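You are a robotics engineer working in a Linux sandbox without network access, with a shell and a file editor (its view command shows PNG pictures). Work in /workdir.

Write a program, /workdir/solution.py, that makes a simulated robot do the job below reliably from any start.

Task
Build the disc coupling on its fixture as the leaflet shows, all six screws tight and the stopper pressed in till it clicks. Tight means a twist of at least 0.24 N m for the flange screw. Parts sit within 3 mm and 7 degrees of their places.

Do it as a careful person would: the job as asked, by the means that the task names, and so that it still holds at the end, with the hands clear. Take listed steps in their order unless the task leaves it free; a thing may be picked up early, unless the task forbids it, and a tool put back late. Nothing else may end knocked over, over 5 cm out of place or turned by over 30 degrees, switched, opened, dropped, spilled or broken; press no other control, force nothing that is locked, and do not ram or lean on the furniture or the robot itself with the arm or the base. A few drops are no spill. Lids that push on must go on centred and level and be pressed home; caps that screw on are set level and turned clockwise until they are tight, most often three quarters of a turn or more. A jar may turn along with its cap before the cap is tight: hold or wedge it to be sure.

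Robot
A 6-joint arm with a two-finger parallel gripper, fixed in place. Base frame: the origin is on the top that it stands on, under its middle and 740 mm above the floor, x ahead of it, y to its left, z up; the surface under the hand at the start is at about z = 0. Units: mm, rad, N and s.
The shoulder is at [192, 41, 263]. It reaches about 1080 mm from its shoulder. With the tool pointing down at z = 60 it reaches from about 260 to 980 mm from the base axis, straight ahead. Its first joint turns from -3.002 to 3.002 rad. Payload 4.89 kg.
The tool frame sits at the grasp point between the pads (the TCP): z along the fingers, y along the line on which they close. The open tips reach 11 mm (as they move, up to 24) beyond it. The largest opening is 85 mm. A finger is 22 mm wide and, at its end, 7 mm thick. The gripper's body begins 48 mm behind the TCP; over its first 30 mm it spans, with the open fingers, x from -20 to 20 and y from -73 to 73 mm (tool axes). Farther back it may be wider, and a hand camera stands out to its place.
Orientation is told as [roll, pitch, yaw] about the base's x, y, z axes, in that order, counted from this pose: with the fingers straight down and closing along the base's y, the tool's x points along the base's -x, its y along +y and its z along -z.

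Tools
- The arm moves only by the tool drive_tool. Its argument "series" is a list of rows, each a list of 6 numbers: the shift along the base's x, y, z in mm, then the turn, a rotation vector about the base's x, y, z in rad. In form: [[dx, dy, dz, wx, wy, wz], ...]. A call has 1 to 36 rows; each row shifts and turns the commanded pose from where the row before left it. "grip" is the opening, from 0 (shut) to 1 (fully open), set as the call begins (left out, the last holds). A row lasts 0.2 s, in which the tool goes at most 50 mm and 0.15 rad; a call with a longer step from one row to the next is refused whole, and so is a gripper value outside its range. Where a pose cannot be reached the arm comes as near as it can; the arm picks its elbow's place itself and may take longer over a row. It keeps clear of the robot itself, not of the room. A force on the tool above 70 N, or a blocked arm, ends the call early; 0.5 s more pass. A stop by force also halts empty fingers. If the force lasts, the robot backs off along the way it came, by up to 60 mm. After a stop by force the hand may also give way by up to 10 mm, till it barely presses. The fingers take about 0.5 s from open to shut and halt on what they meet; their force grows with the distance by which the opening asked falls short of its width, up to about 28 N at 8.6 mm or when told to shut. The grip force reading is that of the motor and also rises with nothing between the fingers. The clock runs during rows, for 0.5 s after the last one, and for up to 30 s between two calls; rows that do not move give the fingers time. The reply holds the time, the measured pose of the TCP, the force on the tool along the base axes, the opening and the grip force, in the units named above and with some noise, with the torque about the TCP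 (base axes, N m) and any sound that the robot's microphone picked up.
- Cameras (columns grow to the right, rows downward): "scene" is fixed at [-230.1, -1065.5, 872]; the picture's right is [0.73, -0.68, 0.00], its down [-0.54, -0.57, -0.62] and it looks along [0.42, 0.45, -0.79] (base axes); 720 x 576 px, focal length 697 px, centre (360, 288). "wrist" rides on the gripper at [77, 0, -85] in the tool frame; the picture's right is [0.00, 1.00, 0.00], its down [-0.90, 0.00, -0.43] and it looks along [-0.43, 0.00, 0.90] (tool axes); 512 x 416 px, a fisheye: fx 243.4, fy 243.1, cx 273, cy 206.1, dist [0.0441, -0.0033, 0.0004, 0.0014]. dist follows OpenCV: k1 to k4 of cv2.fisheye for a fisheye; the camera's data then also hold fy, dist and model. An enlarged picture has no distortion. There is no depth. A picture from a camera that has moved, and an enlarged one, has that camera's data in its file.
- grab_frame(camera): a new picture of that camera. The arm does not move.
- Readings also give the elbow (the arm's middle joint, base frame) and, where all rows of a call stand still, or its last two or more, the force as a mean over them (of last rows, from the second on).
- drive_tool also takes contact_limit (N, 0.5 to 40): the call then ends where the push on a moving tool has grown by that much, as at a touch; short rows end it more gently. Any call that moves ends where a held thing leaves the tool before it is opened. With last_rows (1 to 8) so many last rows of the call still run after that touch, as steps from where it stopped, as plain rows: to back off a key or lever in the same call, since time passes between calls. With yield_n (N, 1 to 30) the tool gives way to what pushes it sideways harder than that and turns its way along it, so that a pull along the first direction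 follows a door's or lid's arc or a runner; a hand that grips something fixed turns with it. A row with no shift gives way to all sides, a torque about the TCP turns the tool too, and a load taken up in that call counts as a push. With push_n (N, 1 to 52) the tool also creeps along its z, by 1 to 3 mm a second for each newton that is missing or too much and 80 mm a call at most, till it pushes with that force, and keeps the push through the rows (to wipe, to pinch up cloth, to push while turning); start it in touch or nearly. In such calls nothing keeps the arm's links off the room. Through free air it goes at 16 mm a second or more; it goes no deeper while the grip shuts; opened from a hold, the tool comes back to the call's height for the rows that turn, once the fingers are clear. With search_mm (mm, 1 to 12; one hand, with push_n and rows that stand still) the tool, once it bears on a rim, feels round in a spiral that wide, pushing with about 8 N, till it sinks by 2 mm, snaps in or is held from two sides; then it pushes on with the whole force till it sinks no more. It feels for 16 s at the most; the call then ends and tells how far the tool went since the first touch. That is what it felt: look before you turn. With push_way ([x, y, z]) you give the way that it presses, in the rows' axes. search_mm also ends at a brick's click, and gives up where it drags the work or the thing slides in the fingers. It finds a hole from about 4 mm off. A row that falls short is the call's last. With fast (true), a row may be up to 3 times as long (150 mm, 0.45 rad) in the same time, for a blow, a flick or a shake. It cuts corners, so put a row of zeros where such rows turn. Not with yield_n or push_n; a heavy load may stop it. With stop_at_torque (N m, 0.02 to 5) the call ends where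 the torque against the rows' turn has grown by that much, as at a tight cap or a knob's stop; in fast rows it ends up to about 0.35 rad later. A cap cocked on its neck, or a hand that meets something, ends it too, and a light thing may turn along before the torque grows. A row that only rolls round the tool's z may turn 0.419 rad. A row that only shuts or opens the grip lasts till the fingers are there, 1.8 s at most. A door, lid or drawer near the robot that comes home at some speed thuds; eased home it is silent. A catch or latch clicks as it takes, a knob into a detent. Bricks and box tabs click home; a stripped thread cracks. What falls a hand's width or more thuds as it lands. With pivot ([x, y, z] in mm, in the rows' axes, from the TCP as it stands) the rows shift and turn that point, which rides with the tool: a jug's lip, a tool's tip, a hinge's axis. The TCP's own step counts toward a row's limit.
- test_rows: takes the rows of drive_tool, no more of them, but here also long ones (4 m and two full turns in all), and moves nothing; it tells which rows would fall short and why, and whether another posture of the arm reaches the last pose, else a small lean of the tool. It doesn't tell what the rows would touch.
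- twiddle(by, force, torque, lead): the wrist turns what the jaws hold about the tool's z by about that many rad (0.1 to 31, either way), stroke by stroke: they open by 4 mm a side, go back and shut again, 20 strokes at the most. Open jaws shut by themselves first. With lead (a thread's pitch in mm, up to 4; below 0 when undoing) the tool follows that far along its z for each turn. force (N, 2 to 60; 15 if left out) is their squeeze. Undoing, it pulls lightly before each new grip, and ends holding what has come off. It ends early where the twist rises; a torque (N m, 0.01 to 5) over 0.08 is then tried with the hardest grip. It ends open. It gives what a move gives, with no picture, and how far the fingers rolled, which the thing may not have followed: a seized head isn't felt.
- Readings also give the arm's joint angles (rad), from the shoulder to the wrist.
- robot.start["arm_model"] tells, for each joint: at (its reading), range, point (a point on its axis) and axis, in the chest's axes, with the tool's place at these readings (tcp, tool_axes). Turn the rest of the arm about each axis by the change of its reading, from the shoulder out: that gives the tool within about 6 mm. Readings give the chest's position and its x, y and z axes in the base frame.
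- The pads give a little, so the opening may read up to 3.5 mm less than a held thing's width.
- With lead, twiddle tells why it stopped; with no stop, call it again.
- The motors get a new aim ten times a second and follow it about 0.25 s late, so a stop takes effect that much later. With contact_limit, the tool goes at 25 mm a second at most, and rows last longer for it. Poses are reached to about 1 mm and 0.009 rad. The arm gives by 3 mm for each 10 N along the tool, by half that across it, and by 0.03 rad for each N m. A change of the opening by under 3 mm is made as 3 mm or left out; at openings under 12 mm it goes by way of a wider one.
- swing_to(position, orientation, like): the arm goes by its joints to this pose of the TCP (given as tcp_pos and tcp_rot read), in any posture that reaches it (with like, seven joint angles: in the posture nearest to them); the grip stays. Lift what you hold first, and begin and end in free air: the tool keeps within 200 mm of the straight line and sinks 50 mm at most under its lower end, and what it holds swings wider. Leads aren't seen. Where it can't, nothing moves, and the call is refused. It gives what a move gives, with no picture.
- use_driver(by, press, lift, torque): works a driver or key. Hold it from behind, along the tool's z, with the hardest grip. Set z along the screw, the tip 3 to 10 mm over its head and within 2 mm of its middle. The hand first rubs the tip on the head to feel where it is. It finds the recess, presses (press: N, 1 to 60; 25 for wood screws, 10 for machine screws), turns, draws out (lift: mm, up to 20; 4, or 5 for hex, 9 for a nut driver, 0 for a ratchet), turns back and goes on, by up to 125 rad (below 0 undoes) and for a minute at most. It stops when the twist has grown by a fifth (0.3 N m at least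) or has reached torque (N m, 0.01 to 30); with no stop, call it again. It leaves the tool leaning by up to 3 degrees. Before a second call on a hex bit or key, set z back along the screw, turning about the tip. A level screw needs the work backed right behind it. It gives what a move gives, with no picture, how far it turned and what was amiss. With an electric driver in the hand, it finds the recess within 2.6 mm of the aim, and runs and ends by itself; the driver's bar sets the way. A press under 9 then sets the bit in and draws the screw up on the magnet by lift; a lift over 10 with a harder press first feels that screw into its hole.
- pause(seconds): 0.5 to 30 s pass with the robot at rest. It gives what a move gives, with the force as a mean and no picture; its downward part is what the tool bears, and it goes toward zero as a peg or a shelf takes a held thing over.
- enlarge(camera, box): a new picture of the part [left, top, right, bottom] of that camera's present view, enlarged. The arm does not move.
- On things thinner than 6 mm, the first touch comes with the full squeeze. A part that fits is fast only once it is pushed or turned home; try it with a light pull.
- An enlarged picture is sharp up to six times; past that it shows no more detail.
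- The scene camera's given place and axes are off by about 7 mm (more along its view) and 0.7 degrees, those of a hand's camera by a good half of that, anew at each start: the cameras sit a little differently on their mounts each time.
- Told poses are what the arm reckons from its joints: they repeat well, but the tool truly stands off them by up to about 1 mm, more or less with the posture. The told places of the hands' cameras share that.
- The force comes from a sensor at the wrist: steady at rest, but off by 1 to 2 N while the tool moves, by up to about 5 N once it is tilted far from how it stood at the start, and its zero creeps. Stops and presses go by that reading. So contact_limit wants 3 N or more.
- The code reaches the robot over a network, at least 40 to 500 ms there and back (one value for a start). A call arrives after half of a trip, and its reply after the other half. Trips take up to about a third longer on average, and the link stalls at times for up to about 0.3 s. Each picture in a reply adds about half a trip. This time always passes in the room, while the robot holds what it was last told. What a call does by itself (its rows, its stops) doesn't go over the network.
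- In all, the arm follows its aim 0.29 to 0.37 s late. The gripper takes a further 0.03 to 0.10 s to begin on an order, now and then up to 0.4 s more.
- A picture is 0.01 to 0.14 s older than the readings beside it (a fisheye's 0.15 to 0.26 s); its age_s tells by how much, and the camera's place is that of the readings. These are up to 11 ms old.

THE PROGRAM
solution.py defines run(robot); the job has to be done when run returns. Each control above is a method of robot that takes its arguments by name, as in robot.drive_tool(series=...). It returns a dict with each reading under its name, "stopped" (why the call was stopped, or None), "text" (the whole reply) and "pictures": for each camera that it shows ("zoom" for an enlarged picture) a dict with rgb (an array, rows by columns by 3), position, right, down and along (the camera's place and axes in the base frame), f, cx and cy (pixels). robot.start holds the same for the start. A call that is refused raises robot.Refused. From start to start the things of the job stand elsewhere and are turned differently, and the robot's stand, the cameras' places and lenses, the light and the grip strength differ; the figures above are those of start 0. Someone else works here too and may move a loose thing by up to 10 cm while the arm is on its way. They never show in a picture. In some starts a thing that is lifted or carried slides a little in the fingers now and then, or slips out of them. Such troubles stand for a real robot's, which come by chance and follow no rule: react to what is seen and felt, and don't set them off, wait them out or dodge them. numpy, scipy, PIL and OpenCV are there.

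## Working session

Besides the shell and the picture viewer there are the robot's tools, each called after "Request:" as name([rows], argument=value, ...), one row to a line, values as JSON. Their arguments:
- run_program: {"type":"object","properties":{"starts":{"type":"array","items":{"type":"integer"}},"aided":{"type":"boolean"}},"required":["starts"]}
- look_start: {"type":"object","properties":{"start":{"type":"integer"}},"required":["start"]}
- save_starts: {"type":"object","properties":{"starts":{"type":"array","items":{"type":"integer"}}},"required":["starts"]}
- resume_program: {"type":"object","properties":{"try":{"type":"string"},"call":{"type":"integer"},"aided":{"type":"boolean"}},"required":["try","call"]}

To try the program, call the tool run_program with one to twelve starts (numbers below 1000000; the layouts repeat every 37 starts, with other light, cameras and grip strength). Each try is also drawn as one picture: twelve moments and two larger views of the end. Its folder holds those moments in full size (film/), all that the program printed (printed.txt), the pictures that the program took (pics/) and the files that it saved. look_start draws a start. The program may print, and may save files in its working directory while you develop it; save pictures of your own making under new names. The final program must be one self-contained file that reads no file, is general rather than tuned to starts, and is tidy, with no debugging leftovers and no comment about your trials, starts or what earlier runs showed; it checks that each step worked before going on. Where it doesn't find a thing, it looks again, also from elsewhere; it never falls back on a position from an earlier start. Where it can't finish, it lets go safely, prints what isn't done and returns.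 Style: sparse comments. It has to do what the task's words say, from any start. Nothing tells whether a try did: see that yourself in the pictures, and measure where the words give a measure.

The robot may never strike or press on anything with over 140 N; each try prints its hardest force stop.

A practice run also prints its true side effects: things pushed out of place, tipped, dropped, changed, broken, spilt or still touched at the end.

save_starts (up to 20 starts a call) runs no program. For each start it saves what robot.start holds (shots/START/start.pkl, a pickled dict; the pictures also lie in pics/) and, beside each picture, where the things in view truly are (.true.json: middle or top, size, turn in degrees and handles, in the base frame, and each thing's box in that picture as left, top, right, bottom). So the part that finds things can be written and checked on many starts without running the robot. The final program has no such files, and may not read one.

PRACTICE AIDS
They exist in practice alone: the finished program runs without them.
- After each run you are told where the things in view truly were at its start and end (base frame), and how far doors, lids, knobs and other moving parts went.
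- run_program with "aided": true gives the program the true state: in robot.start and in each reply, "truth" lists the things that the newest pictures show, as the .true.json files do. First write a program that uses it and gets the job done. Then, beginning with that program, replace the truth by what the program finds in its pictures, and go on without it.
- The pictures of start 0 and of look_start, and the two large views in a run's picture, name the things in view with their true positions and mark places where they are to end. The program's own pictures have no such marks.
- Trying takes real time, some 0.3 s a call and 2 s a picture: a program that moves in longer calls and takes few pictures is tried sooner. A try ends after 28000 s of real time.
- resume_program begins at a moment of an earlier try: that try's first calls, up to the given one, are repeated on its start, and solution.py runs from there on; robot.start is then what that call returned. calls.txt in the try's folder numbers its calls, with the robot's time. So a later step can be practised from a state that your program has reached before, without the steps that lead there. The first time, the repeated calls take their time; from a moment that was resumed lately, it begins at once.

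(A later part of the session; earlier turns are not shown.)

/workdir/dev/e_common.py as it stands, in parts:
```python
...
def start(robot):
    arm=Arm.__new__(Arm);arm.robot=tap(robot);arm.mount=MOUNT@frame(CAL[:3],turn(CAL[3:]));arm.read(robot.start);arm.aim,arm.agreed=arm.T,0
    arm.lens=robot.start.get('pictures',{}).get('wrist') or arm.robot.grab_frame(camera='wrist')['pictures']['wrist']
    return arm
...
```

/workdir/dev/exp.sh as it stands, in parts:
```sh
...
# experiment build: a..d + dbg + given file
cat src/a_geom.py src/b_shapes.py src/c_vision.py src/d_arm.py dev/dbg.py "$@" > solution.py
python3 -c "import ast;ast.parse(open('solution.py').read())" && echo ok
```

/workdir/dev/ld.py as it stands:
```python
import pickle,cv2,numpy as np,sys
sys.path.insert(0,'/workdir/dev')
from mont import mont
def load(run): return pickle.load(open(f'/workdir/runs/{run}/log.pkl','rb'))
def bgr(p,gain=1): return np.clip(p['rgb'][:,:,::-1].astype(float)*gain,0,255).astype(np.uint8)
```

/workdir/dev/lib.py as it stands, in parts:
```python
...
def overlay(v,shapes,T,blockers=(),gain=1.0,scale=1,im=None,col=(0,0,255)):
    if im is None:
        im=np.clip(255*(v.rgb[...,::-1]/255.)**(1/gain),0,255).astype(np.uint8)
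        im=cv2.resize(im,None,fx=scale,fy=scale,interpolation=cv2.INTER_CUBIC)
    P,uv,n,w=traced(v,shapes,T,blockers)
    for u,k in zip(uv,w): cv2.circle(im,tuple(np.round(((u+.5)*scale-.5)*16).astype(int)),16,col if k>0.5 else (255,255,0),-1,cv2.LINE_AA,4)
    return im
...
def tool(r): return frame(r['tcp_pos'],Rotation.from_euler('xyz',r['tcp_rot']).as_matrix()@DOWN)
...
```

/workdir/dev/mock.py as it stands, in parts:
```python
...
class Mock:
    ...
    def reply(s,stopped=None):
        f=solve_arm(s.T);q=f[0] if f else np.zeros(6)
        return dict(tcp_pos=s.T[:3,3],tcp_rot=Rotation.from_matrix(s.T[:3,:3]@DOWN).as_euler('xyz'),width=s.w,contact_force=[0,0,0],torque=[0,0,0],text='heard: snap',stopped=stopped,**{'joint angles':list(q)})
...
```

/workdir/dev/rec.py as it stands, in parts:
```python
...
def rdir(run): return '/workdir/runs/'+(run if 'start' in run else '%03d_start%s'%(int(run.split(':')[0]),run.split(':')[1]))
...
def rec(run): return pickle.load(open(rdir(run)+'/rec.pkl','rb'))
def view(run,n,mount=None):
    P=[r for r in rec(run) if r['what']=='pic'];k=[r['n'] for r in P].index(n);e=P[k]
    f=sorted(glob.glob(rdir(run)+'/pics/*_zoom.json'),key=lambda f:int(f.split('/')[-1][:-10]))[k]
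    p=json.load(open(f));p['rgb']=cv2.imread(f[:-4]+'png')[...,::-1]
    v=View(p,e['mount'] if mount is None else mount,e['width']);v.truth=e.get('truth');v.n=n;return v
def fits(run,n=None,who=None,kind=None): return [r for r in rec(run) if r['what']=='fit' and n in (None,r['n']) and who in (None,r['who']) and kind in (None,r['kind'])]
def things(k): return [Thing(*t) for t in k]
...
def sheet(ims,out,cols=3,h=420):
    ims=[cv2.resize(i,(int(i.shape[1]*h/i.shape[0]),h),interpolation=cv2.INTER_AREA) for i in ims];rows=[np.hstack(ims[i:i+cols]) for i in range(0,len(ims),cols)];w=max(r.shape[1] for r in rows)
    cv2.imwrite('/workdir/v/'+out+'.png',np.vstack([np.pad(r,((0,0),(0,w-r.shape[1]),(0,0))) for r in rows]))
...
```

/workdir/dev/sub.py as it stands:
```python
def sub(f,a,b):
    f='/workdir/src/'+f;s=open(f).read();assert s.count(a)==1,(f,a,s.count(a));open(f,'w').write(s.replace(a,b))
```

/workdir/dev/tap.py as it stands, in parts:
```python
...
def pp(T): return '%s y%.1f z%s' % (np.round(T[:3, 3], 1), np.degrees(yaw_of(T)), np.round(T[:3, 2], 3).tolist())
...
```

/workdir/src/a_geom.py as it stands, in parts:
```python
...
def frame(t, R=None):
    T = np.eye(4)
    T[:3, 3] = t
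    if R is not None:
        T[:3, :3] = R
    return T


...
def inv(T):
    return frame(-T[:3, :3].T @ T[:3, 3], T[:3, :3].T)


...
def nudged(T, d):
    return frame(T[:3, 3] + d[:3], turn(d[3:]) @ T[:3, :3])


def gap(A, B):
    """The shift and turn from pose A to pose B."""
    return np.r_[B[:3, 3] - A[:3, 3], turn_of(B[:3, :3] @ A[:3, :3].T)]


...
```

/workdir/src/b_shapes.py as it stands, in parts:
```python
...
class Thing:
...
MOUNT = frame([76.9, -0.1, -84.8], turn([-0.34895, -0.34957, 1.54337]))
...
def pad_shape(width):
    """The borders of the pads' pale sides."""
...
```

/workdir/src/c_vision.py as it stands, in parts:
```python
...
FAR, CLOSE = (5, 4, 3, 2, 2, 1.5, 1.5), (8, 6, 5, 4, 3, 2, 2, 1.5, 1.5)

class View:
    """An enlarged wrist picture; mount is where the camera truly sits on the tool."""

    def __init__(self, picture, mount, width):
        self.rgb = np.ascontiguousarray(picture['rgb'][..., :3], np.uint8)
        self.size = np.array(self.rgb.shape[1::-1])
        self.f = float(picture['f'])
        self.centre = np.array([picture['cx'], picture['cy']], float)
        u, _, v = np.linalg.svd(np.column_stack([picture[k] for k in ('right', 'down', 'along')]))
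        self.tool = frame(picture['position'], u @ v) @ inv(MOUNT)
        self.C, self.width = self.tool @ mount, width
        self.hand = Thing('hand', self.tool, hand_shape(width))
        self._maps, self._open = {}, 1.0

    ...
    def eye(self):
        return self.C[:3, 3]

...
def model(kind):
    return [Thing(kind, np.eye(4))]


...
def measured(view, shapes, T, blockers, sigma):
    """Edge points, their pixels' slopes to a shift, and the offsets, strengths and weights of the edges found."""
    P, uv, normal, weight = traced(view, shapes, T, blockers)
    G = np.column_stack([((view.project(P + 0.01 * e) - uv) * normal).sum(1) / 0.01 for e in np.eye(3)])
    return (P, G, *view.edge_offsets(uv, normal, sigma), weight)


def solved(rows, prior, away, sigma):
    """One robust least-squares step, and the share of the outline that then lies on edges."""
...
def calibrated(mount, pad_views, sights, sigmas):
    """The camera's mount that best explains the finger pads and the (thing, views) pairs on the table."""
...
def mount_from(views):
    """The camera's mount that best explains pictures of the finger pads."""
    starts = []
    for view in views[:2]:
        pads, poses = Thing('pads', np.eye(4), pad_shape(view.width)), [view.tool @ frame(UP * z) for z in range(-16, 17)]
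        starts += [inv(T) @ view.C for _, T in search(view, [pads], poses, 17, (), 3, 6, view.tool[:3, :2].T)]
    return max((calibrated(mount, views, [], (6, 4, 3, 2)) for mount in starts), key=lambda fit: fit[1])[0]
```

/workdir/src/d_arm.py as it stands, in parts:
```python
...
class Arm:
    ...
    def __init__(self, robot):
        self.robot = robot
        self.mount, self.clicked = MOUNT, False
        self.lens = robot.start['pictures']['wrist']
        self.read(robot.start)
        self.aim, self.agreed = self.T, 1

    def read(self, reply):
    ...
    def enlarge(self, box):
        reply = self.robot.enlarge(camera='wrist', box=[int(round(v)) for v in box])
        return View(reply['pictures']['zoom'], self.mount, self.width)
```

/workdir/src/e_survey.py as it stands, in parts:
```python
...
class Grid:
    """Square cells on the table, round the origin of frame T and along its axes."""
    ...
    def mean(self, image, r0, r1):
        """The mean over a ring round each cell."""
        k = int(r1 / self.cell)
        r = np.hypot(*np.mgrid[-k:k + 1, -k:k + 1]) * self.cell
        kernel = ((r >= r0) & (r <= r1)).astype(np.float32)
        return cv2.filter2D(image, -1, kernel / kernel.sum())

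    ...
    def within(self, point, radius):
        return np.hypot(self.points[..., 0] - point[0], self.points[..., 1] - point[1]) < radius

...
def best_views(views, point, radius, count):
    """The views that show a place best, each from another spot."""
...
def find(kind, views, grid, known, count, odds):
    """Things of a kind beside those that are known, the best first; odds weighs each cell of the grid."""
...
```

```bash
cd /workdir/dev; cat sq.py t41.py lib.py | head -120; python3 lg.py 28:133 0 64 | cut -c1-150 | head -60
```

```text
"""replay of a survey's search from its recorded pictures"""
from rec import *
def survey_views(run):
    R=rec(run);P=[r for r in R if r['what']=='pic'];S=[r for r in R if r['what']=='state'][-1]
    m=S['mount']
    return S,[view(run,r['n'],m) for r in P if 'scan' in r['who']]
def setup(run):
    S,V=survey_views(run);th=things(S['things']);fx=th[0];grid=Grid(fx.T,2.5);coarse=Grid(fx.T,5.)
    room=Room(coarse,heights_seen(V[:42],coarse),[fx])
    away=np.linalg.norm(grid.points-fx.T[:3,3],axis=2);odds=(np.clip(1.55-away/600,0,1)*(away<600)*(room.leaflet.distance(grid.points)>5)).astype(np.float32)
    return S,V,th,grid,odds,room
"""redo take_stock for recorded surveys, compare with the truth, store the result"""
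from sq import *
for run in sys.argv[1:]:
    t0=time.time();S,V,th,grid,odds,room=setup(run);s=int(run.split(':')[1]);V=V[:42]
    TR=[(NAMES[t['name']],np.array(t['centre'])) for t in truth(s) if t['name'] in NAMES and 'centre' in t]
    known=[th[0]];out=[]
    for kind,count in KIT.items():
        F=find(kind,V,grid,known,count,odds);known+=[t for _,t in F]
        if len(F)<count: out.append('MISSING '+kind)
        for sc,t in F:
            c=[norm(t.middle-p) for k,p in TR if k==kind];e=min(c) if c else 0
            old=min([norm(t.middle-o.middle) for o in th if o.kind==kind],default=99)
            if sc<0.7 or e>3.5 or kind=='rack' or old>3: out.append('%s %.2f e%.1f old%.1f'%(kind,sc,e,old))
    print(run,out,'%.0fs'%(time.time()-t0),flush=True)
    pickle.dump([(t.kind,t.T) for t in known],open(rdir(run)+'/redo.pkl','wb'))
import sys,glob;sys.path.insert(0,'/workdir/dev')
from ld import *
exec(''.join(open(f).read() for f in sorted(glob.glob('/workdir/src/*.py'))))
np.set_printoptions(precision=3,suppress=True,linewidth=170)
CAL=np.array([-1.0805,-0.1731,5.0831,0.0046,0,-0.0053]);M0=MOUNT@frame(CAL[:3],turn(CAL[3:]))
def overlay(v,shapes,T,blockers=(),gain=1.0,scale=1,im=None,col=(0,0,255)):
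    if im is None:
        im=np.clip(255*(v.rgb[...,::-1]/255.)**(1/gain),0,255).astype(np.uint8)
        im=cv2.resize(im,None,fx=scale,fy=scale,interpolation=cv2.INTER_CUBIC)
    P,uv,n,w=traced(v,shapes,T,blockers)
    for u,k in zip(uv,w): cv2.circle(im,tuple(np.round(((u+.5)*scale-.5)*16).astype(int)),16,col if k>0.5 else (255,255,0),-1,cv2.LINE_AA,4)
    return im
def pp(T): return '%s yaw%.1f z%s'%(np.round(T[:3,3],2),np.degrees(yaw_of(T)),np.round(T[:3,2],3))
def tool(r): return frame(r['tcp_pos'],Rotation.from_euler('xyz',r['tcp_rot']).as_matrix()@DOWN)
import json,time
def truth(s): return json.load(open(f'/workdir/shots/{s%37}/pics/000_scene.true.json'))['things']
def hitpoint(s):
    p=pickle.load(open(f'/workdir/shots/{s}/start.pkl','rb'))['pictures']['scene'];return p['position']-np.array(p['along'])*p['position'][2]/p['along'][2]
NAMES={'thick lobed hub':'thick hub','thin lobed hub':'thin hub','flex disc':'disc','spacer bush':'bush','flange screw':'screw','bore stopper':'stopper'}
def why(room,tool,widths,skip,rise=46):
    f=solve_arm(tool)
    if f is None or not allowed(f[0]) or not reachable(shifted(tool,UP*rise)) or abs(f[0][5])>2.85: return 'reach'
    o={}
    for w in widths:
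        P,r=room.robot_cloud(tool,w,f[1]);d={'table':P[:,2]-r,'unknown':room.unknown(P)-r-6}
        for i,t in enumerate(room.things+[room.leaflet]):
            if t not in skip: d['%s%d'%(t.kind,i)]=t.distance(P)-r
        for k,v in d.items():
            if v.min()<0: o[k]='%.1f@%s'%(v.min(),carry(inv(tool),P[v.argmin()]).round())
    return o
> persist  looking over the table 2
#1 t1 leave_start[3] [461.8 -282.2 355.3] j6 -0.89 F[0 0 -0.3] Tz-0.02 w85.1
#2 t4 go[11] [285.6 -603.6 355.2] j6 -0.21 F[0 0 0.2] Tz-0.01 w85.1
#3 t6 grip[5 grip=0.25] [285.4 -603.7 355.1] j6 -0.21 F[0 0 -0.2] Tz-0.01 w20.8
#5 t8 grip[5 grip=0.59] [285.4 -603.7 355.1] j6 -0.21 F[0 0 -0.2] Tz-0.01 w49.9
#7 t11 grip[5 grip=1.00] [285.4 -603.7 355] j6 -0.21 F[0 0 -0.2] Tz0.0 w84.8
#9 t13 go[3 grip=1.00] [285.4 -603.7 355] j6 -0.21 F[0 0 -0.2] Tz-0.01 w84.8
found fixture 0.83 [211.9 -600 0] y-178.8
#16 t17 go[8 grip=1.00] [79.1 -499.3 355.2] j6 -0.27 F[-1 0 -0.3] Tz-0.01 w84.8
#23 t21 go[9 grip=1.00] [45.4 -800 355.3] j6 -0.17 F[0 0 0.5] Tz-0.01 w84.8
#30 t24 go[6 grip=1.00] [210.6 -852.8 372.6] j6 -0.16 F[1 -1 0.2] Tz-0.01 w84.8
#37 t27 go[6 grip=1.00] [350.8 -781.1 357.4] j6 -0.16 F[0 0 -0.1] Tz0.0 w84.8
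#44 t30 go[9 grip=1.00] [353 -510.7 355.2] j6 -0.23 F[0 0 -0.5] Tz-0.01 w84.8
#51 t33 go[5 grip=1.00] [236.4 -442.8 355.3] j6 -0.29 F[-1 1 -0.4] Tz0.01 w84.8
#58 t37 go[6] [210.3 -601.3 323.5] j6 -0.22 F[0 -1 0.1] Tz-0.02 w84.8
#59 t40 go[13] [183.1 -613.1 133.4] j6 1.13 F[0 0 0] Tz-0.01 w84.8
#61 t45 go[22] [240 -599 133.5] j6 -1.57 F[0 0 -0.1] Tz-0.01 w84.8
found rack 0.99 [311.2 -755.8 0] y-0.1 z[0 -0.001 1]
found key 0.77 [290.5 -934.6 4.4] y-85.4 z[0.002 -0.007 1]
found holder 0.83 [290.4 -934.2 0] y4.7
found thick hub 0.87 [128.7 -432.9 0.3] y89.6 err[-0.3 0.1 0.3] tilt0
found thin hub 0.96 [302 -358.1 0.1] y10.0 err[0 -0.1 0.1] tilt0
found disc 0.89 [313.6 -532.3 0.2] y81.5 err[-0.3 -0.3 0.2] tilt0
found stopper 0.96 [400.7 -798.4 0] y0.0 err[-0.3 -0.4 0] tilt0
found screw 0.96 [80.5 -537.3 8.7] y13.1 z[0.953 0.221 0.209] err[-0.7 -0.5 -0.3] tilt78
found screw 0.95 [369.6 -875.9 8.5] y9.8 z[0.963 0.167 0.209] err[-0.7 -0.5 -0.6] tilt78
found screw 0.95 [121.6 -646.6 8.7] y-28.0 z[0.864 -0.459 0.209] err[-0.7 -0.2 -0.3] tilt78
found screw 0.95 [106.5 -831.1 8.7] y-160.1 z[-0.92 -0.332 0.209] err[-0.6 -0.9 -0.3] tilt78
found screw 0.94 [322.8 -658.2 8.6] y50.0 z[0.629 0.749 0.209] err[-0.3 -0.4 -0.4] tilt78
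found screw 0.89 [190.3 -704.5 8.7] y-144.4 z[-0.795 -0.569 0.209] err[-1 -1 -0.3] tilt78
found bush 0.87 [53.5 -778.8 0.2] y0.0 err[-1.5 0.2 0.2] tilt0
found bush 0.87 [20.5 -705.3 0] y0.0 err[-1.5 -0.3 0] tilt0
found bush 0.86 [172.1 -898.3 0] y0.0 err[-0.9 -0.3 0] tilt0
found bush 0.84 [205.7 -832.6 -0.1] y-0.0 err[-1.3 -0.6 -0.1] tilt0
found bush 0.83 [105.6 -590 0.1] y0.0 err[-0.4 0 0.1] tilt0
found bush 0.82 [146.2 -537.6 0] y-0.0 err[-0.8 -0.6 0] tilt0
key_fit 0.97 [290.4 -934.3 4.7] y-85.4 z[0.003 -0.009 1]
< persist True
> persist  finding the key
< persist [1]
> persist  clearing the fixture 6
< persist True
> persist  fitting a thick hub 14
> fetch thick hub [3]
> take <thick hub [128.7 -432.9 0.3] y89.6> <grip lean0 w36/60 c0>
#63 t63 go[7 grip=0.71] [129.2 -432.9 76.9] j6 -1.46 F[0 0 -0.2] Tz-0.02 w60.0
(fit_part) thick hub 0.92 [2.54 -0.13 0.01] [0 0 -0.001] err[2.2 0 0.3] tilt0
```

```bash
cd /workdir/dev; grep -n "def pad_shape" -A16 ../src/b_shapes.py; grep -n "def best_views" -A16 ../src/*.py | cut -d- -f3-; cat > t67.py <<'E'
from rec import *
run=sys.argv[1];R=rec(run);P=[r for r in R if r['what']=='pic'];S=[r for r in R if r['what']=='state'][-1]
pads=[view(run,r['n'],MOUNT) for r in P[:3]]
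for v in pads: v.hand=None
m=mount_from(pads);print(gap(MOUNT,m))
V=[view(run,r['n'],m) for r in P if 'scan' in r['who']][:42]
fx=things(S['things'])[0]
g=Grid(frame(fx.middle*[1,1,0]),2.5)
sc,fx=find('fixture',V[:6],g,[],1,g.within(fx.middle*[1,1,0],420).astype(np.float32))[0];print(sc,pp(fx.T))
far=best_views(V,fx.middle,70,7)
for s in FAR:
    m,score=calibrated(m,pads,[(fx,far)],(s,));print(s,gap(MOUNT,m),score,calibrated(m,pads,[],(1.5,))[1],pp(fx.T))
ims=[]
for v in pads:
    v.C=v.tool@m;ims.append(overlay(v,[Thing('pads',np.eye(4),pad_shape(v.width))],v.tool))
for v in far[:3]: ims.append(overlay(v,model('fixture'),fx.T))
sheet(ims,'o',3,420)
E
python3 t67.py 28:133
```

```text
240:def pad_shape(width):
241-    """The borders of the pads' pale sides."""
242-    s, end, out = Shape(1.0), tip_reach(width) - PAD_END, np.array([1.0, 0.0, 0.0])
243-    for side in (-1, 1):
244-        inner, outer = side * (width / 2 + 1.6), side * (width / 2 + 6.6)
245-        for y in (inner, outer):
246-            s.line([11, y, end - 31], [11, y, end - 2], [0, 1, 0], out, -1)
247-        for z, weight in ((end - 34.1, 3.0), (end, 0.5)):
248-            s.line([11, inner + side, z], [11, outer - side, z], UP, out, -1, weight)
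249-    s.prism(rectangle(1, 1), end - 34, end, (1, width / 2 + 7))
250-    return s.close()
../src/e_survey.py:110:def best_views(views, point, radius, count):
    """The views that show a place best, each from another spot."""
    rated, chosen = [], []
    for view in views:
        P = point + ring(radius, 0, 8)
        share = view.inside(view.project(P), 3)
        share = (share & ~view.hidden(P, ())).mean() if share.any() else 0
        if share > 0.45:
            rated.append((share ** 3 * min(view.scale(point), 2.0) * unit(view.eye - point)[2] ** 3, view))
    for _, view in sorted(rated, key=lambda r: -r[0]):
        if all(norm(view.eye - other.eye) > 20 for other in chosen):
            chosen.append(view)
    return chosen[:count]


def fitted(views, kind, poses, reach, others, loose, keep=3):
    """The best fit of edges and colours that starts from these poses, as (score, thing)."""
[ 5.614  3.169 -7.889 -0.001 -0.    -0.003]
0.8310594 [ 211.88 -599.96   -0.05] yaw-178.8 z[-0. -0.  1.]
5 [ 5.984  4.051 -9.515  0.004  0.001  0.001] 0.8450731877993657 0.9374287139966292 [ 209.28 -599.74   -0.05] yaw-179.8 z[-0. -0.  1.]
4 [  5.699   3.727 -11.878   0.001  -0.001   0.001] 0.8990317746254135 0.8016919367699231 [ 210.51 -601.09   -0.05] yaw180.0 z[-0. -0.  1.]
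3 [  5.707   3.718 -11.981   0.001  -0.001   0.001] 0.9087059262730012 0.8011693986141739 [ 210.54 -601.     -0.05] yaw180.0 z[-0. -0.  1.]
2 [  5.695   3.724 -12.005   0.001  -0.001   0.001] 0.9166180163079737 0.8010894266015666 [ 210.53 -600.93   -0.05] yaw180.0 z[-0. -0.  1.]
2 [  5.692   3.724 -12.007   0.001  -0.001   0.001] 0.916720720061436 0.801103851861424 [ 210.53 -600.92   -0.05] yaw180.0 z[-0. -0.  1.]
1.5 [  5.693   3.731 -12.004   0.001  -0.001   0.001] 0.9249283305896898 0.8014619201421738 [ 210.51 -600.88   -0.05] yaw179.9 z[-0. -0.  1.]
1.5 [  5.694   3.733 -12.005   0.001  -0.001   0.001] 0.9257965674432942 0.8015153779499773 [ 210.5  -600.88   -0.05] yaw179.9 z[-0. -0.  1.]
```

View /workdir/v/o.png

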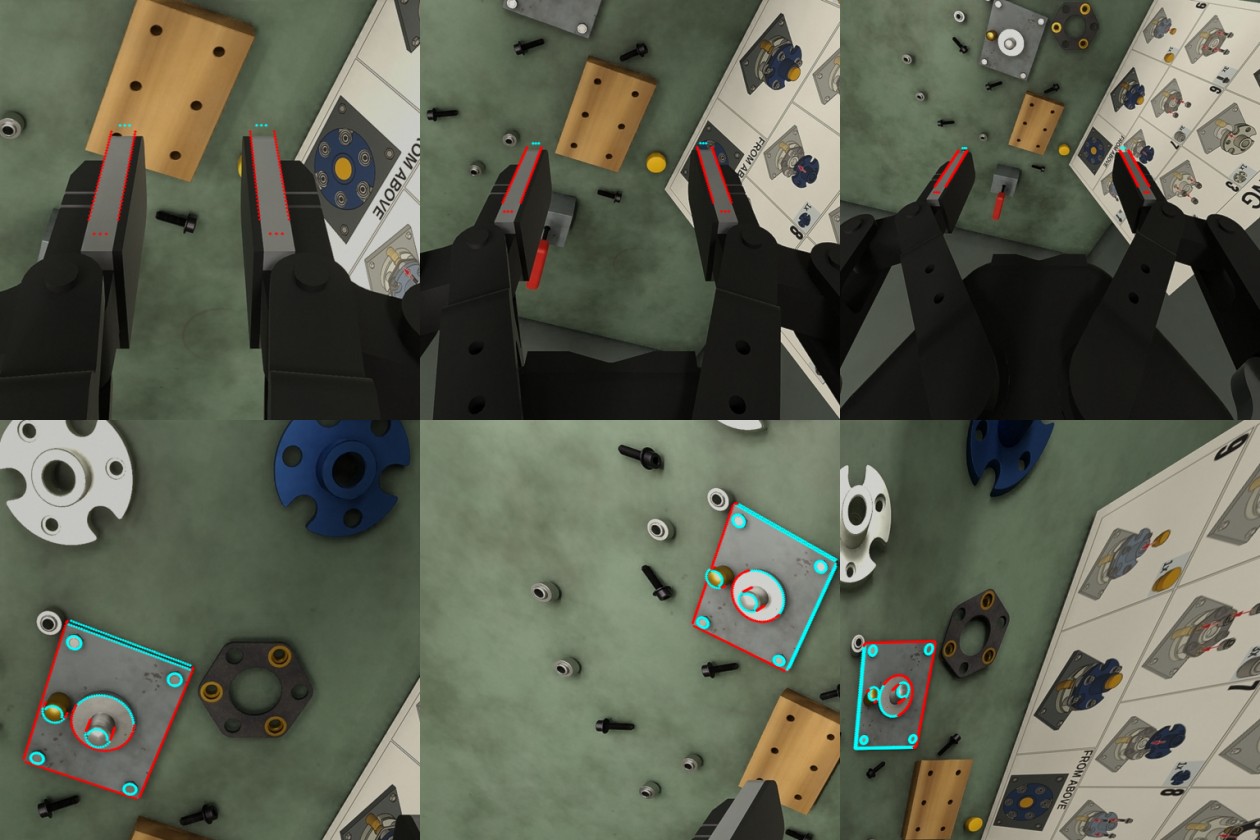

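```bash
cd /workdir/dev; cat > t67.py <<'E'
from rec import *
import copy
def cal2(mount, pad_views, sights, sigmas, loose0, W=1.0, ref=None):
    ref = MOUNT if ref is None else ref
    loose = np.r_[loose0, [100.0, 100.0, 1.0] * len(sights)]
    for sigma in sigmas:
        pairs = [(view, -1, Thing('pads', view.tool, pad_shape(view.width))) for view in pad_views]
        pairs += [(view, k, thing) for k, (thing, views) in enumerate(sights) for view in views]
        rows = []
        for view, k, thing in pairs:
            view.C = view.tool @ mount
            P, G, offset, strength, weight = measured(view, [thing], np.eye(4), (), sigma)
            J, R = np.zeros((len(P), len(loose))), view.tool[:3, :3]
            J[:, :6] = -np.hstack([G @ R, np.cross(P - view.eye, G) @ R])
            if k >= 0:
                J[:, 6 + 3 * k:9 + 3 * k] = np.column_stack([G[:, :2], np.cross(P - thing.T[:3, 3], G)[:, 2]])
            rows.append((J, offset, strength, weight*(W if k<0 else 1)))
        away = np.r_[gap(ref, mount), np.zeros(len(loose) - 6)]
        d, score = solved(rows, np.diag(6.0 / loose ** 2), away, sigma)
        mount = nudged(mount, d[:6])
        for (thing, _), (x, y, yaw) in zip(sights, d[6:].reshape(-1, 3)):
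            thing.T = nudged(thing.T, np.array([x, y, 0, 0, 0, yaw]))
    return mount, score
U=np.array([1,1,1,1e3,1e3,1e3]);L0=np.r_[[4.]*3,[.008]*3]
for run in sys.argv[1:]:
    R=rec(run);P=[r for r in R if r['what']=='pic'];S=[r for r in R if r['what']=='state'][-1]
    pads=[view(run,r['n'],MOUNT) for r in P[:3]]
    for v in pads: v.hand=None
    m0=mount_from(pads);print(run,'pads',(gap(MOUNT,m0)*U).round(1))
    V=[view(run,r['n'],m0) for r in P if 'scan' in r['who']][:42]
    N=[view(run,r['n'],m0) for r in P if 'near_views' in r['who']][:2]
    fx=things(S['things'])[0];far=best_views(V,fx.middle,70,7)
    for name,pv,vs,W in (('far only',[],far,1),('near only',[],N,1),('both',[],far+N,1),('joint',pads,far+N,1),('joint W4',pads,far+N,4),('joint W10',pads,far+N,10)):
        f=Thing('fixture',fx.T.copy());m,s=cal2(m0,pv,[(f,vs)],FAR,L0,W)
        print('  ',name,(gap(MOUNT,m)*U).round(1),'%.2f pads %.2f fix %.2f'%(s,calibrated(m,pads,[],(1.5,))[1],cal2(m,[],[(f,vs)],(1.5,),L0*1e-3,ref=m)[1]),pp(f.T))
E
python3 t67.py 28:133 28:134 28:126 28:137
```

```text
28:133 pads [ 5.6  3.2 -7.9 -1.4 -0.  -3. ]
   far only [  5.9   4.3 -12.    1.7  -0.7   0.9] 0.95 pads 0.80 fix 0.95 [ 210.73 -600.64   -0.05] yaw179.9 z[-0. -0.  1.]
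   near only [  6.9   3.2 -12.   -0.8   2.   -0.6] 0.97 pads 0.85 fix 0.97 [ 210.49 -600.05   -0.05] yaw-180.0 z[-0. -0.  1.]
   both [  8.2   3.5 -11.5   0.1  -4.    0.6] 0.96 pads 0.82 fix 0.96 [ 210.48 -600.05   -0.05] yaw180.0 z[-0. -0.  1.]
   joint [  8.1   3.2 -11.5  -0.6  -3.9   0.7] 0.88 pads 0.73 fix 0.96 [ 210.49 -600.04   -0.05] yaw179.9 z[-0. -0.  1.]
   joint W4 [ 5.4  3.9 -8.1  3.5  2.6 -0. ] 0.82 pads 0.98 fix 0.71 [ 210.2  -599.72   -0.05] yaw-179.7 z[-0. -0.  1.]
   joint W10 [ 5.4  3.8 -8.1  2.3  3.  -0. ] 0.89 pads 0.98 fix 0.74 [ 210.33 -599.68   -0.05] yaw-179.4 z[-0. -0.  1.]
28:134 pads [ 4.  -1.5 -7.3  1.7  2.4 -2.3]
   far only [ 2.5 -0.3 -8.   2.   7.3 -2.9] 0.90 pads 0.38 fix 0.90 [ 260.6  -549.96   -0.04] yaw-179.9 z[ 0. -0.  1.]
   near only [ 4.  -1.1 -8.   3.   4.7  0.2] 0.93 pads 0.95 fix 0.93 [ 259.93 -549.79   -0.04] yaw179.9 z[ 0. -0.  1.]
   both [ 3.8 -2.1 -8.  -0.6  5.3 -2.7] 0.91 pads 0.96 fix 0.91 [ 259.92 -549.78   -0.04] yaw-180.0 z[ 0. -0.  1.]
   joint [ 3.8 -1.7 -7.9  0.4  5.4 -2.7] 0.92 pads 0.95 fix 0.91 [ 259.89 -549.78   -0.04] yaw-180.0 z[ 0. -0.  1.]
   joint W4 [ 3.9 -1.6 -7.6  0.5  5.1 -2.7] 0.93 pads 0.95 fix 0.91 [ 259.9  -549.8    -0.04] yaw-180.0 z[ 0. -0.  1.]
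   joint W10 [ 3.8 -1.6 -7.5  0.6  5.2 -2.7] 0.94 pads 0.95 fix 0.91 [ 259.9  -549.81   -0.04] yaw-180.0 z[ 0. -0.  1.]
28:126 pads [ 6.8  2.5 -5.5 -1.3 -0.2 -5.7]
   far only [ 6.8  3.  -5.6 -1.9 -4.3 -6.2] 0.91 pads 0.92 fix 0.91 [ 260.66 -649.6    -0.13] yaw180.0 z[ 0.    -0.001  1.   ]
   near only [ 6.1  2.8 -6.1 -1.9  1.9 -0.5] 0.93 pads 0.92 fix 0.93 [ 260.37 -649.01   -0.13] yaw179.6 z[ 0.    -0.001  1.   ]
   both [ 7.5  2.1 -5.6 -3.5 -4.5 -6.3] 0.92 pads 0.94 fix 0.92 [ 260.35 -649.05   -0.13] yaw180.0 z[ 0.    -0.001  1.   ]
   joint [ 7.5  2.3 -5.5 -3.2 -4.4 -6.3] 0.92 pads 0.94 fix 0.91 [ 260.34 -649.06   -0.13] yaw180.0 z[ 0.    -0.001  1.   ]
   joint W4 [ 7.4  2.3 -5.5 -3.1 -4.2 -6.3] 0.93 pads 0.95 fix 0.92 [ 260.34 -649.06   -0.13] yaw180.0 z[ 0.    -0.001  1.   ]
   joint W10 [ 7.2  2.3 -5.4 -3.1 -3.8 -6.4] 0.94 pads 0.95 fix 0.91 [ 260.33 -649.05   -0.13] yaw180.0 z[ 0.    -0.001  1.   ]
28:137 pads [ 0.4 -2.5 -9.2 -1.2 -1.4  0.6]
   far only [ 0.5 -2.3 -9.8 -1.3 -4.5  3.9] 0.94 pads 0.91 fix 0.94 [ 501.21 -206.04   -0.13] yaw-135.1 z[ 0.001 -0.     1.   ]
   near only [  0.5  -2.2 -10.    0.8  -1.9   0.4] 0.96 pads 0.95 fix 0.96 [ 500.77 -205.39   -0.13] yaw-134.9 z[ 0.001 -0.     1.   ]
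   both [ 1.  -3.  -9.7 -3.4 -4.4  3.4] 0.95 pads 0.96 fix 0.95 [ 500.79 -205.46   -0.13] yaw-135.1 z[ 0.001 -0.     1.   ]
   joint [ 0.8 -2.5 -9.4 -2.3 -3.8  3.4] 0.95 pads 0.96 fix 0.94 [ 500.78 -205.47   -0.13] yaw-135.1 z[ 0.001 -0.     1.   ]
   joint W4 [ 0.7 -2.4 -9.2 -2.2 -3.6  3.2] 0.95 pads 0.96 fix 0.94 [ 500.76 -205.47   -0.13] yaw-135.1 z[ 0.001 -0.     1.   ]
   joint W10 [ 0.7 -2.5 -9.1 -2.1 -3.5  2.9] 0.96 pads 0.97 fix 0.94 [ 500.74 -205.49   -0.13] yaw-135.1 z[ 0.001 -0.     1.   ]
```

```bash
cd /workdir/dev; cat > t68.py <<'E'
from rec import *
U=np.array([1,1,1,1e3,1e3,1e3])
for d in sorted(glob.glob('/workdir/runs/02[78]*/rec.pkl')):
    run=d.split('/')[3];R=rec(run);P=[r for r in R if r['what']=='pic'];out=[]
    for r in (P[0],P[46],P[60]):
        v=view(run,r['n'],MOUNT);mv=[x for x in R if x['what']=='move' and x['n']<r['n']][-1]['reply']
        out.append((gap(np.eye(4),inv(tool(mv))@v.tool)*U).round(1))
    print(run,*out)
E
python3 t68.py; grep -n "^MOUNT" -B2 -A3 ../src/*.py; python3 - <<'E'
import pickle,numpy as np
from scipy.spatial.transform import Rotation
for s in range(0,37,4):
    r=pickle.load(open(f'/workdir/shots/{s}/start.pkl','rb'));p=r['pictures']['wrist']
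    R=Rotation.from_euler('xyz',r['tcp_rot']).as_matrix()@np.diag([-1,1,-1.])
    print(s,(R.T@(np.array(p['position'])-r['tcp_pos'])).round(1),(R.T@p['along']).round(3),p['f'],p['cx'],p['cy'])
E
```

```text
027_start112 [-0.1 -0.2  0.3  1.3  0.7 -0.3] [ 0.6  0.   0.  -0.1  0.9  0.3] [-0.2 -0.3  0.1  0.   0.8  0.1]
027_start113 [ 0.1  0.6  0.3  1.   1.4 -3.7] [-0.1  0.7  0.1 -0.8  1.6 -4.6] [ 0.5  0.7 -0.3  1.1  1.5 -4.1]
027_start114 [-0.3  0.  -0.  -0.3 -0.6 -1.1] [ 0.1  0.1  0.   0.1 -0.2 -1.4] [-0.3  0.2 -0.1 -1.1 -1.1 -1.5]
027_start115 [-0.2  0.1  0.1 -0.9  0.6 -0.1] [ 0.1  0.3 -0.2 -0.7 -0.6  0.6] [-0.1 -0.  -0.2 -1.3  1.8 -0.1]
027_start116 [-0.   0.3 -0.  -1.9  1.  -1. ] [-0.4  0.3 -0.1 -0.9 -0.5 -0.6] [ 0.   0.6  0.7  0.   1.3 -1.3]
027_start117 [ 0.1  0.5  0.   0.2 -0.1 -1.3] [-0.3  0.3 -0.1  0.4 -0.1 -0.6] [-0.4  0.5 -0.1  0.6  0.  -1.8]
027_start118 [-0.  -0.1  0.  -0.2  0.6  0.2] [ 0.4  0.2  0.2  0.3  0.3 -0.1] [ 0.3  0.2  0.1  1.1  1.  -0.2]
027_start119 [ 0.2 -0.1  0.2 -1.3  0.8 -0.4] [ 0.4  0.4 -0.1 -0.2  0.7  0.1] [ 0.5  0.1  0.2 -0.8  2.2  0.3]
027_start121 [-0.5  0.3 -0.  -0.2 -0.3 -0.3] [-0.1 -0.3  0.2  0.6  0.4 -1.1] [-0.4 -0.1 -0.1  0.7  0.2 -1.5]
027_start122 [-0.1  0.8  0.3 -0.1  0.6 -2.5] [-0.4  0.2 -0.2  0.9  1.4 -2.1] [ 0.3  0.4 -0.1 -0.3  1.2 -2.7]
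027_start123 [ 0.1  0.   0.1 -1.2  0.4 -3. ] [-0.1  0.5  0.1  1.4 -0.1 -1.9] [ 0.1  0.1 -0.3  0.6 -0.7 -2.3]
027_start125 [ 0.1  0.6 -0.   0.2 -0.8 -1.9] [-0.3  0.4 -0.2  0.6  1.9 -0.1] [ 0.3  0.1 -0.1  0.7 -0.5 -0.9]
028_start126 [ 0.2  0.5  0.2 -1.3  0.1 -2.1] [-0.5  0.1  0.3 -0.7 -0.1 -0.3] [ 0.4  0.6  0.2 -1.3  0.8 -1.3]
028_start127 [ 0.5  0.   0.2 -0.7  1.4 -1.9] [ 0.1  0.6  0.1 -1.6  0.7 -1. ] [ 0.   0.1  0.3 -0.5  1.  -0.7]
028_start128 [ 0.1  0.   0.1  1.8  0.6 -0.2] [ 0.4  0.6  0.3 -0.1  0.8 -1.3] [ 0.4 -0.1  0.2  1.1  0.8 -0.9]
028_start129 [-0.2  0.6 -0.1 -1.5 -0.3 -1.6] [-0.3 -0.2 -0.2  0.8 -0.6 -0.8] [-0.3 -0.3 -0.1  0.1 -0.2 -2. ]
028_start130 [ 0.5  0.2  0.2 -0.7  0.8 -1.2] [ 0.2  0.4 -0.3 -1.9 -0.2 -1.1] [ 0.5  0.4  0.4 -1.9  1.  -1.8]
028_start132 [-0.   0.7 -0.  -1.9  0.  -2. ] [-0.4  0.4 -0.1 -1.2  1.  -2. ] [-0.3  0.4 -0.3 -0.2  1.1 -0.5]
028_start133 [-2.2  0.4  3.7 -1.4  1.4 -1.8] [-2.2 -0.   3.6  0.2 -1.3 -1.6] [-1.7  0.   3.7 -2.9  0.1 -1.6]
028_start134 [ 0.2 -0.4  0.   0.   1.3  0.2] [0.5 0.1 0.2 1.4 0.7 0.4] [ 0.2  0.3  0.2 -0.2  1.  -0.4]
028_start135 [ 0.2 -0.1 -0.  -1.6  0.9 -2.4] [ 0.3  0.3  0.   0.5 -0.1 -0.4] [ 0.2  0.6  0.1 -0.6 -1.4 -0.9]
028_start136 [ 0.4 -0.1  0.  -0.4  0.9  0.9] [ 0.4  0.2  0.1 -0.1 -0.1  0.4] [-0.2 -0.6  0.1  0.3  0.6 -0. ]
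028_start137 [ 0.2 -0.1  0.2  1.  -0.5 -0.2] [ 0.6  0.5  0.3  0.3  0.9 -0.9] [ 0.2  0.1  0.1  0.9  1.  -1.7]
028_start139 [-0.   0.5  0.3 -1.4  0.4 -1.8] [-0.6  0.3  0.3 -1.7  0.9 -0.5] [-0.2  0.2  0.1 -0.7  1.6 -0.6]
../src/b_shapes.py-194-# ---------------------------------------------------------------- the hand
../src/b_shapes.py-195-
../src/b_shapes.py:196:MOUNT = frame([76.9, -0.1, -84.8], turn([-0.34895, -0.34957, 1.54337]))
../src/b_shapes.py-197-PAD_END = 3.5
../src/b_shapes.py-198-
../src/b_shapes.py-199-
0 [ 77.1  -0.4 -84.8] [-0.431 -0.     0.902] 243.4 273.0 206.1
4 [ 77.    0.4 -84.6] [-0.43  -0.     0.903] 243.4 273.0 206.1
8 [ 77.1   0.2 -84.7] [-0.433  0.001  0.902] 243.4 273.0 206.1
12 [ 77.3   0.2 -84.8] [-0.431  0.001  0.902] 243.4 273.0 206.1
16 [ 77.1  -0.1 -84.7] [-0.431  0.002  0.902] 243.4 273.0 206.1
20 [ 77.    0.3 -84.8] [-0.43   0.     0.903] 243.4 273.0 206.1
24 [ 76.7  -0.3 -84.6] [-0.431 -0.001  0.903] 243.4 273.0 206.1
28 [ 76.7   0.1 -84.7] [-0.43  -0.001  0.903] 243.4 273.0 206.1
32 [ 77.2  -0.7 -84.7] [-0.431  0.002  0.902] 243.4 273.0 206.1
36 [ 76.4  -0.1 -84.6] [-0.431 -0.001  0.902] 243.4 273.0 206.1
```

```bash
cd /workdir/dev; for f in $(ls ../runs/028_start133/pics/*_zoom.json | head -5); do python3 -c "
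import json,sys;p=json.load(open('$f'));print({k:v for k,v in p.items() if k not in ('rgb',)})"; done; cat > t68.py <<'E'
from rec import *
U=np.array([1,1,1,1e3,1e3,1e3])
for d in sorted(glob.glob('/workdir/runs/02[78]*/rec.pkl')):
    run=d.split('/')[3];R=rec(run);out=[];F=sorted(glob.glob(rdir(run)+'/pics/*_zoom.json'),key=lambda f:int(f.split('/')[-1][:-10]));k=0;last=None
    for r in R:
        if r['what']=='move': mv=r['reply']
        if r['what']=='pic':
            p=json.load(open(F[k]));k+=1
            if mv is last: continue
            last=mv;u,_,v=np.linalg.svd(np.column_stack([p[a] for a in ('right','down','along')]))
            out.append(gap(MOUNT,inv(tool(mv))@frame(p['position'],u@v))*U)
    out=np.array(out);print(run,len(out),out.mean(0).round(2),out.std(0).round(2))
E
python3 t68.py
```

```text
{'position': [259.3, -533.8, 436.3], 'right': [0.9364, 0.351, 0.0013], 'down': [0.3165, -0.8458, 0.4294], 'along': [0.1518, -0.4018, -0.9031], 'f': 785.2, 'cx': 254.0, 'cy': 72.2, 'age_s': 0.177}
{'position': [259.3, -533.8, 436.3], 'right': [0.9364, 0.3509, 0.0013], 'down': [0.3164, -0.8458, 0.4295], 'along': [0.1518, -0.4018, -0.9031], 'f': 470.1, 'cx': 254.5, 'cy': 120.3, 'age_s': 0.178}
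{'position': [259.3, -533.8, 436.2], 'right': [0.9364, 0.3509, 0.0013], 'down': [0.3164, -0.8459, 0.4295], 'along': [0.1518, -0.4018, -0.9031], 'f': 259.8, 'cx': 254.6, 'cy': 139.4, 'age_s': 0.189}
{'position': [259.3, -533.8, 436.3], 'right': [0.9364, 0.3509, 0.0013], 'down': [0.3164, -0.8458, 0.4295], 'along': [0.1518, -0.4019, -0.9031], 'f': 264.8, 'cx': 567.8, 'cy': 567.8, 'age_s': 0.18}
{'position': [259.3, -533.8, 436.3], 'right': [0.9364, 0.3509, 0.0013], 'down': [0.3164, -0.8458, 0.4295], 'along': [0.1518, -0.4019, -0.9031], 'f': 558.3, 'cx': 255.8, 'cy': 628.4, 'age_s': 0.203}
027_start112 129 [-0.01  0.05  0.03 -0.18  0.57 -0.19] [0.29 0.31 0.17 0.75 0.64 0.62]
027_start113 125 [-0.04  0.2   0.1  -0.14  0.73 -3.53] [0.28 0.25 0.19 1.54 0.98 1.07]
027_start114 101 [-0.06 -0.    0.03 -0.2   0.22 -1.7 ] [0.32 0.27 0.16 0.88 0.7  0.63]
027_start115 140 [-0.06  0.12  0.09 -0.13  0.48  0.31] [0.24 0.26 0.18 1.09 1.05 0.7 ]
027_start116 125 [-0.12  0.19  0.05 -0.45  0.48 -0.85] [0.21 0.26 0.18 0.89 0.95 0.77]
027_start117 132 [-0.06  0.19  0.04 -0.09  0.42 -0.85] [0.28 0.25 0.19 0.79 0.93 0.71]
027_start118 134 [-0.02  0.07  0.08 -0.17  0.49 -0.31] [0.23 0.24 0.19 0.75 0.74 0.6 ]
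027_start119 121 [-0.02  0.13  0.04 -0.31  0.7  -0.54] [0.28 0.29 0.19 0.93 0.73 0.87]
027_start121 135 [-0.18  0.13  0.03 -0.01  0.31 -1.27] [0.27 0.28 0.17 0.83 0.94 0.62]
027_start122 21 [-0.01  0.36  0.06  0.12  0.67 -2.79] [0.26 0.2  0.19 0.62 0.47 0.49]
027_start123 125 [-0.05 -0.03  0.01 -0.77  0.36 -1.88] [0.23 0.28 0.18 1.22 0.98 0.62]
027_start125 132 [-0.09  0.15  0.03 -0.    0.37 -0.86] [0.31 0.25 0.18 0.8  0.97 0.66]
028_start126 127 [-0.05  0.14  0.07 -0.27  0.45 -1.21] [0.27 0.21 0.17 0.86 0.83 0.63]
028_start127 119 [-0.    0.09  0.05 -0.31  0.55 -0.47] [0.25 0.26 0.19 0.69 0.75 0.76]
028_start128 138 [ 0.    0.09  0.07  0.08  0.85 -1.35] [0.21 0.27 0.17 1.15 0.93 0.82]
028_start129 126 [-0.15  0.08  0.01 -0.1   0.22 -1.84] [0.25 0.28 0.16 1.04 0.69 0.75]
028_start130 118 [ 0.01  0.08  0.04 -0.58  0.74 -1.52] [0.23 0.25 0.17 1.01 1.1  0.73]
028_start132 119 [-0.07  0.11  0.01 -0.19  0.43 -1.83] [0.29 0.31 0.22 0.91 0.68 0.69]
028_start133 83 [-1.77  0.03  3.48 -0.46  0.19 -1.83] [0.31 0.23 0.16 1.41 1.13 0.69]
028_start134 121 [ 0.01  0.08 -0.   -0.03  0.47 -0.1 ] [0.27 0.35 0.17 0.83 0.92 0.65]
028_start135 134 [ 0.03  0.11  0.02 -0.34  0.23 -1.33] [0.26 0.33 0.19 1.15 0.94 0.99]
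028_start136 119 [-0.03  0.12  0.01 -0.33  0.48  0.52] [0.3  0.28 0.18 0.87 0.78 0.63]
028_start137 116 [ 0.04  0.11  0.04 -0.13  0.64 -0.9 ] [0.25 0.29 0.17 0.96 0.87 0.76]
028_start139 126 [-0.16  0.11  0.09 -0.35  0.62 -1.45] [0.21 0.24 0.19 0.81 0.74 0.67]
```

```bash
cd /workdir/dev; cat sub.py; python3 - <<'E'
from sub import sub
sub('c_vision.py','''class View:
    """An enlarged wrist picture; mount is where the camera truly sits on the tool."""

    def __init__(self, picture, mount, width):''','''def camera_pose(picture):
    u, _, v = np.linalg.svd(np.column_stack([picture[k] for k in ('right', 'down', 'along')]))
    return frame(picture['position'], u @ v)


class View:
    """An enlarged wrist picture; mount is where the camera truly sits on the tool, told where it is said to."""

    def __init__(self, picture, mount, width, told):''')
sub('c_vision.py','''        u, _, v = np.linalg.svd(np.column_stack([picture[k] for k in ('right', 'down', 'along')]))
        self.tool = frame(picture['position'], u @ v) @ inv(MOUNT)
''','''        self.tool = camera_pose(picture) @ inv(told)
''')
sub('d_arm.py','''        self.mount, self.clicked = MOUNT, False
''','''        self.mount, self.offsets, self.clicked = MOUNT, [], False
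''')
sub('d_arm.py','''        reply = self.robot.enlarge(camera='wrist', box=[int(round(v)) for v in box])
        return View(reply['pictures']['zoom'], self.mount, self.width)''','''        picture = self.robot.enlarge(camera='wrist', box=[int(round(v)) for v in box])['pictures']['zoom']
        self.offsets.append(gap(MOUNT, inv(self.T) @ camera_pose(picture)))
        return View(picture, self.mount, self.width, nudged(MOUNT, np.median(self.offsets, axis=0)))''')
E
sed -i "s/e\['width'\]);v.truth/e['width'],told_of(run));v.truth/" rec.py; python3 - <<'E'
s=open('/workdir/dev/rec.py').read()
s=s.replace("def view(run,n","def told_of(run): return nudged(MOUNT,np.array([-1.77,0,3.48,0,0,0])) if run in ('28:133','028_start133') else MOUNT\ndef view(run,n")
open('/workdir/dev/rec.py','w').write(s)
E
grep -n "View(" *.py | cut -c1-120 | head -20; python3 - <<'E'
import pickle,numpy as np
from scipy.spatial.transform import Rotation
for s in range(0,37):
    r=pickle.load(open(f'/workdir/shots/{s}/start.pkl','rb'));p=r['pictures']['wrist']
    R=Rotation.from_euler('xyz',r['tcp_rot']).as_matrix()@np.diag([-1,1,-1.])
    d=(R.T@(np.array(p['position'])-r['tcp_pos']))-[77,0,-85]
    if abs(d).max()>0.9 or p['f']!=243.4: print(s,d.round(1),(R.T@p['along']).round(3),p['f'],p['cx'],p['cy'])
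E
```

```text
def sub(f,a,b):
    f='/workdir/src/'+f;s=open(f).read();assert s.count(a)==1,(f,a,s.count(a));open(f,'w').write(s.replace(a,b))
rec.py:11:    v=View(p,e['mount'] if mount is None else mount,e['width'],told_of(run));v.truth=e.get('truth');v.n=n;retu
t1.py:16:    v=View(p,M,85.1);t0=time.time()
t10.py:5:    L=load('018_start%d'%s);V=[View(p,MOUNT,85) for t,r,p in L if t.startswith('tile')]
t10.py:6:    O=[View(p,MOUNT,85) for t,r,p in L if t.startswith('over')]
t11.py:15:    L=load('018_start%d'%s);O=[View(p,MOUNT,85) for t,r,p in L if t.startswith('over')];V=[View(p,MOUNT,85) fo
t12.py:5:    V=[View(p,MOUNT,r['width']) for t,r,p in L if t=='pad']
t13.py:5:        v=View(p,MOUNT,r['width']);print(r['width'],r['tcp_pos'],v.tool[:3,3],v.f,v.centre,v.rgb.shape)
t14.py:5:    W=[View(p,m,85) for t,r,p in L if t.startswith('tile')]
t15.py:6:    W=[View(p,m,85) for t,r,p in L if t.startswith('tile')]
t16.py:5:    W=[View(p,m,85) for t,r,p in L if t.startswith('tile')]
t17.py:5:    W=[View(p,m,85) for t,r,p in L if t.startswith('tile')]
t18.py:6:    W=[View(p,m,85) for t,r,p in L if t.startswith('tile')]
t2.py:4:v=View(L[1][2],M0,34)
t2.py:9:v=View(L[2][2],M0,17.5);T=v.tool@inv(G)@T
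t25.py:4:    W=[View(p,m,85.1) for t,r,p in L if t.startswith('tile')];K=[Thing(*k) for k in kn];old=[t for t in K if t.
t3.py:5:    st=pickle.load(open(f'/workdir/shots/{s}/start.pkl','rb'));v=View(st['pictures']['scene'])
t5.py:4:    t,r,p=load(run)[k];v=View(p,M0,20)
t6.py:5:    st=pickle.load(open(f'/workdir/shots/{s}/start.pkl','rb'));v=View(st['pictures']['scene'])
```

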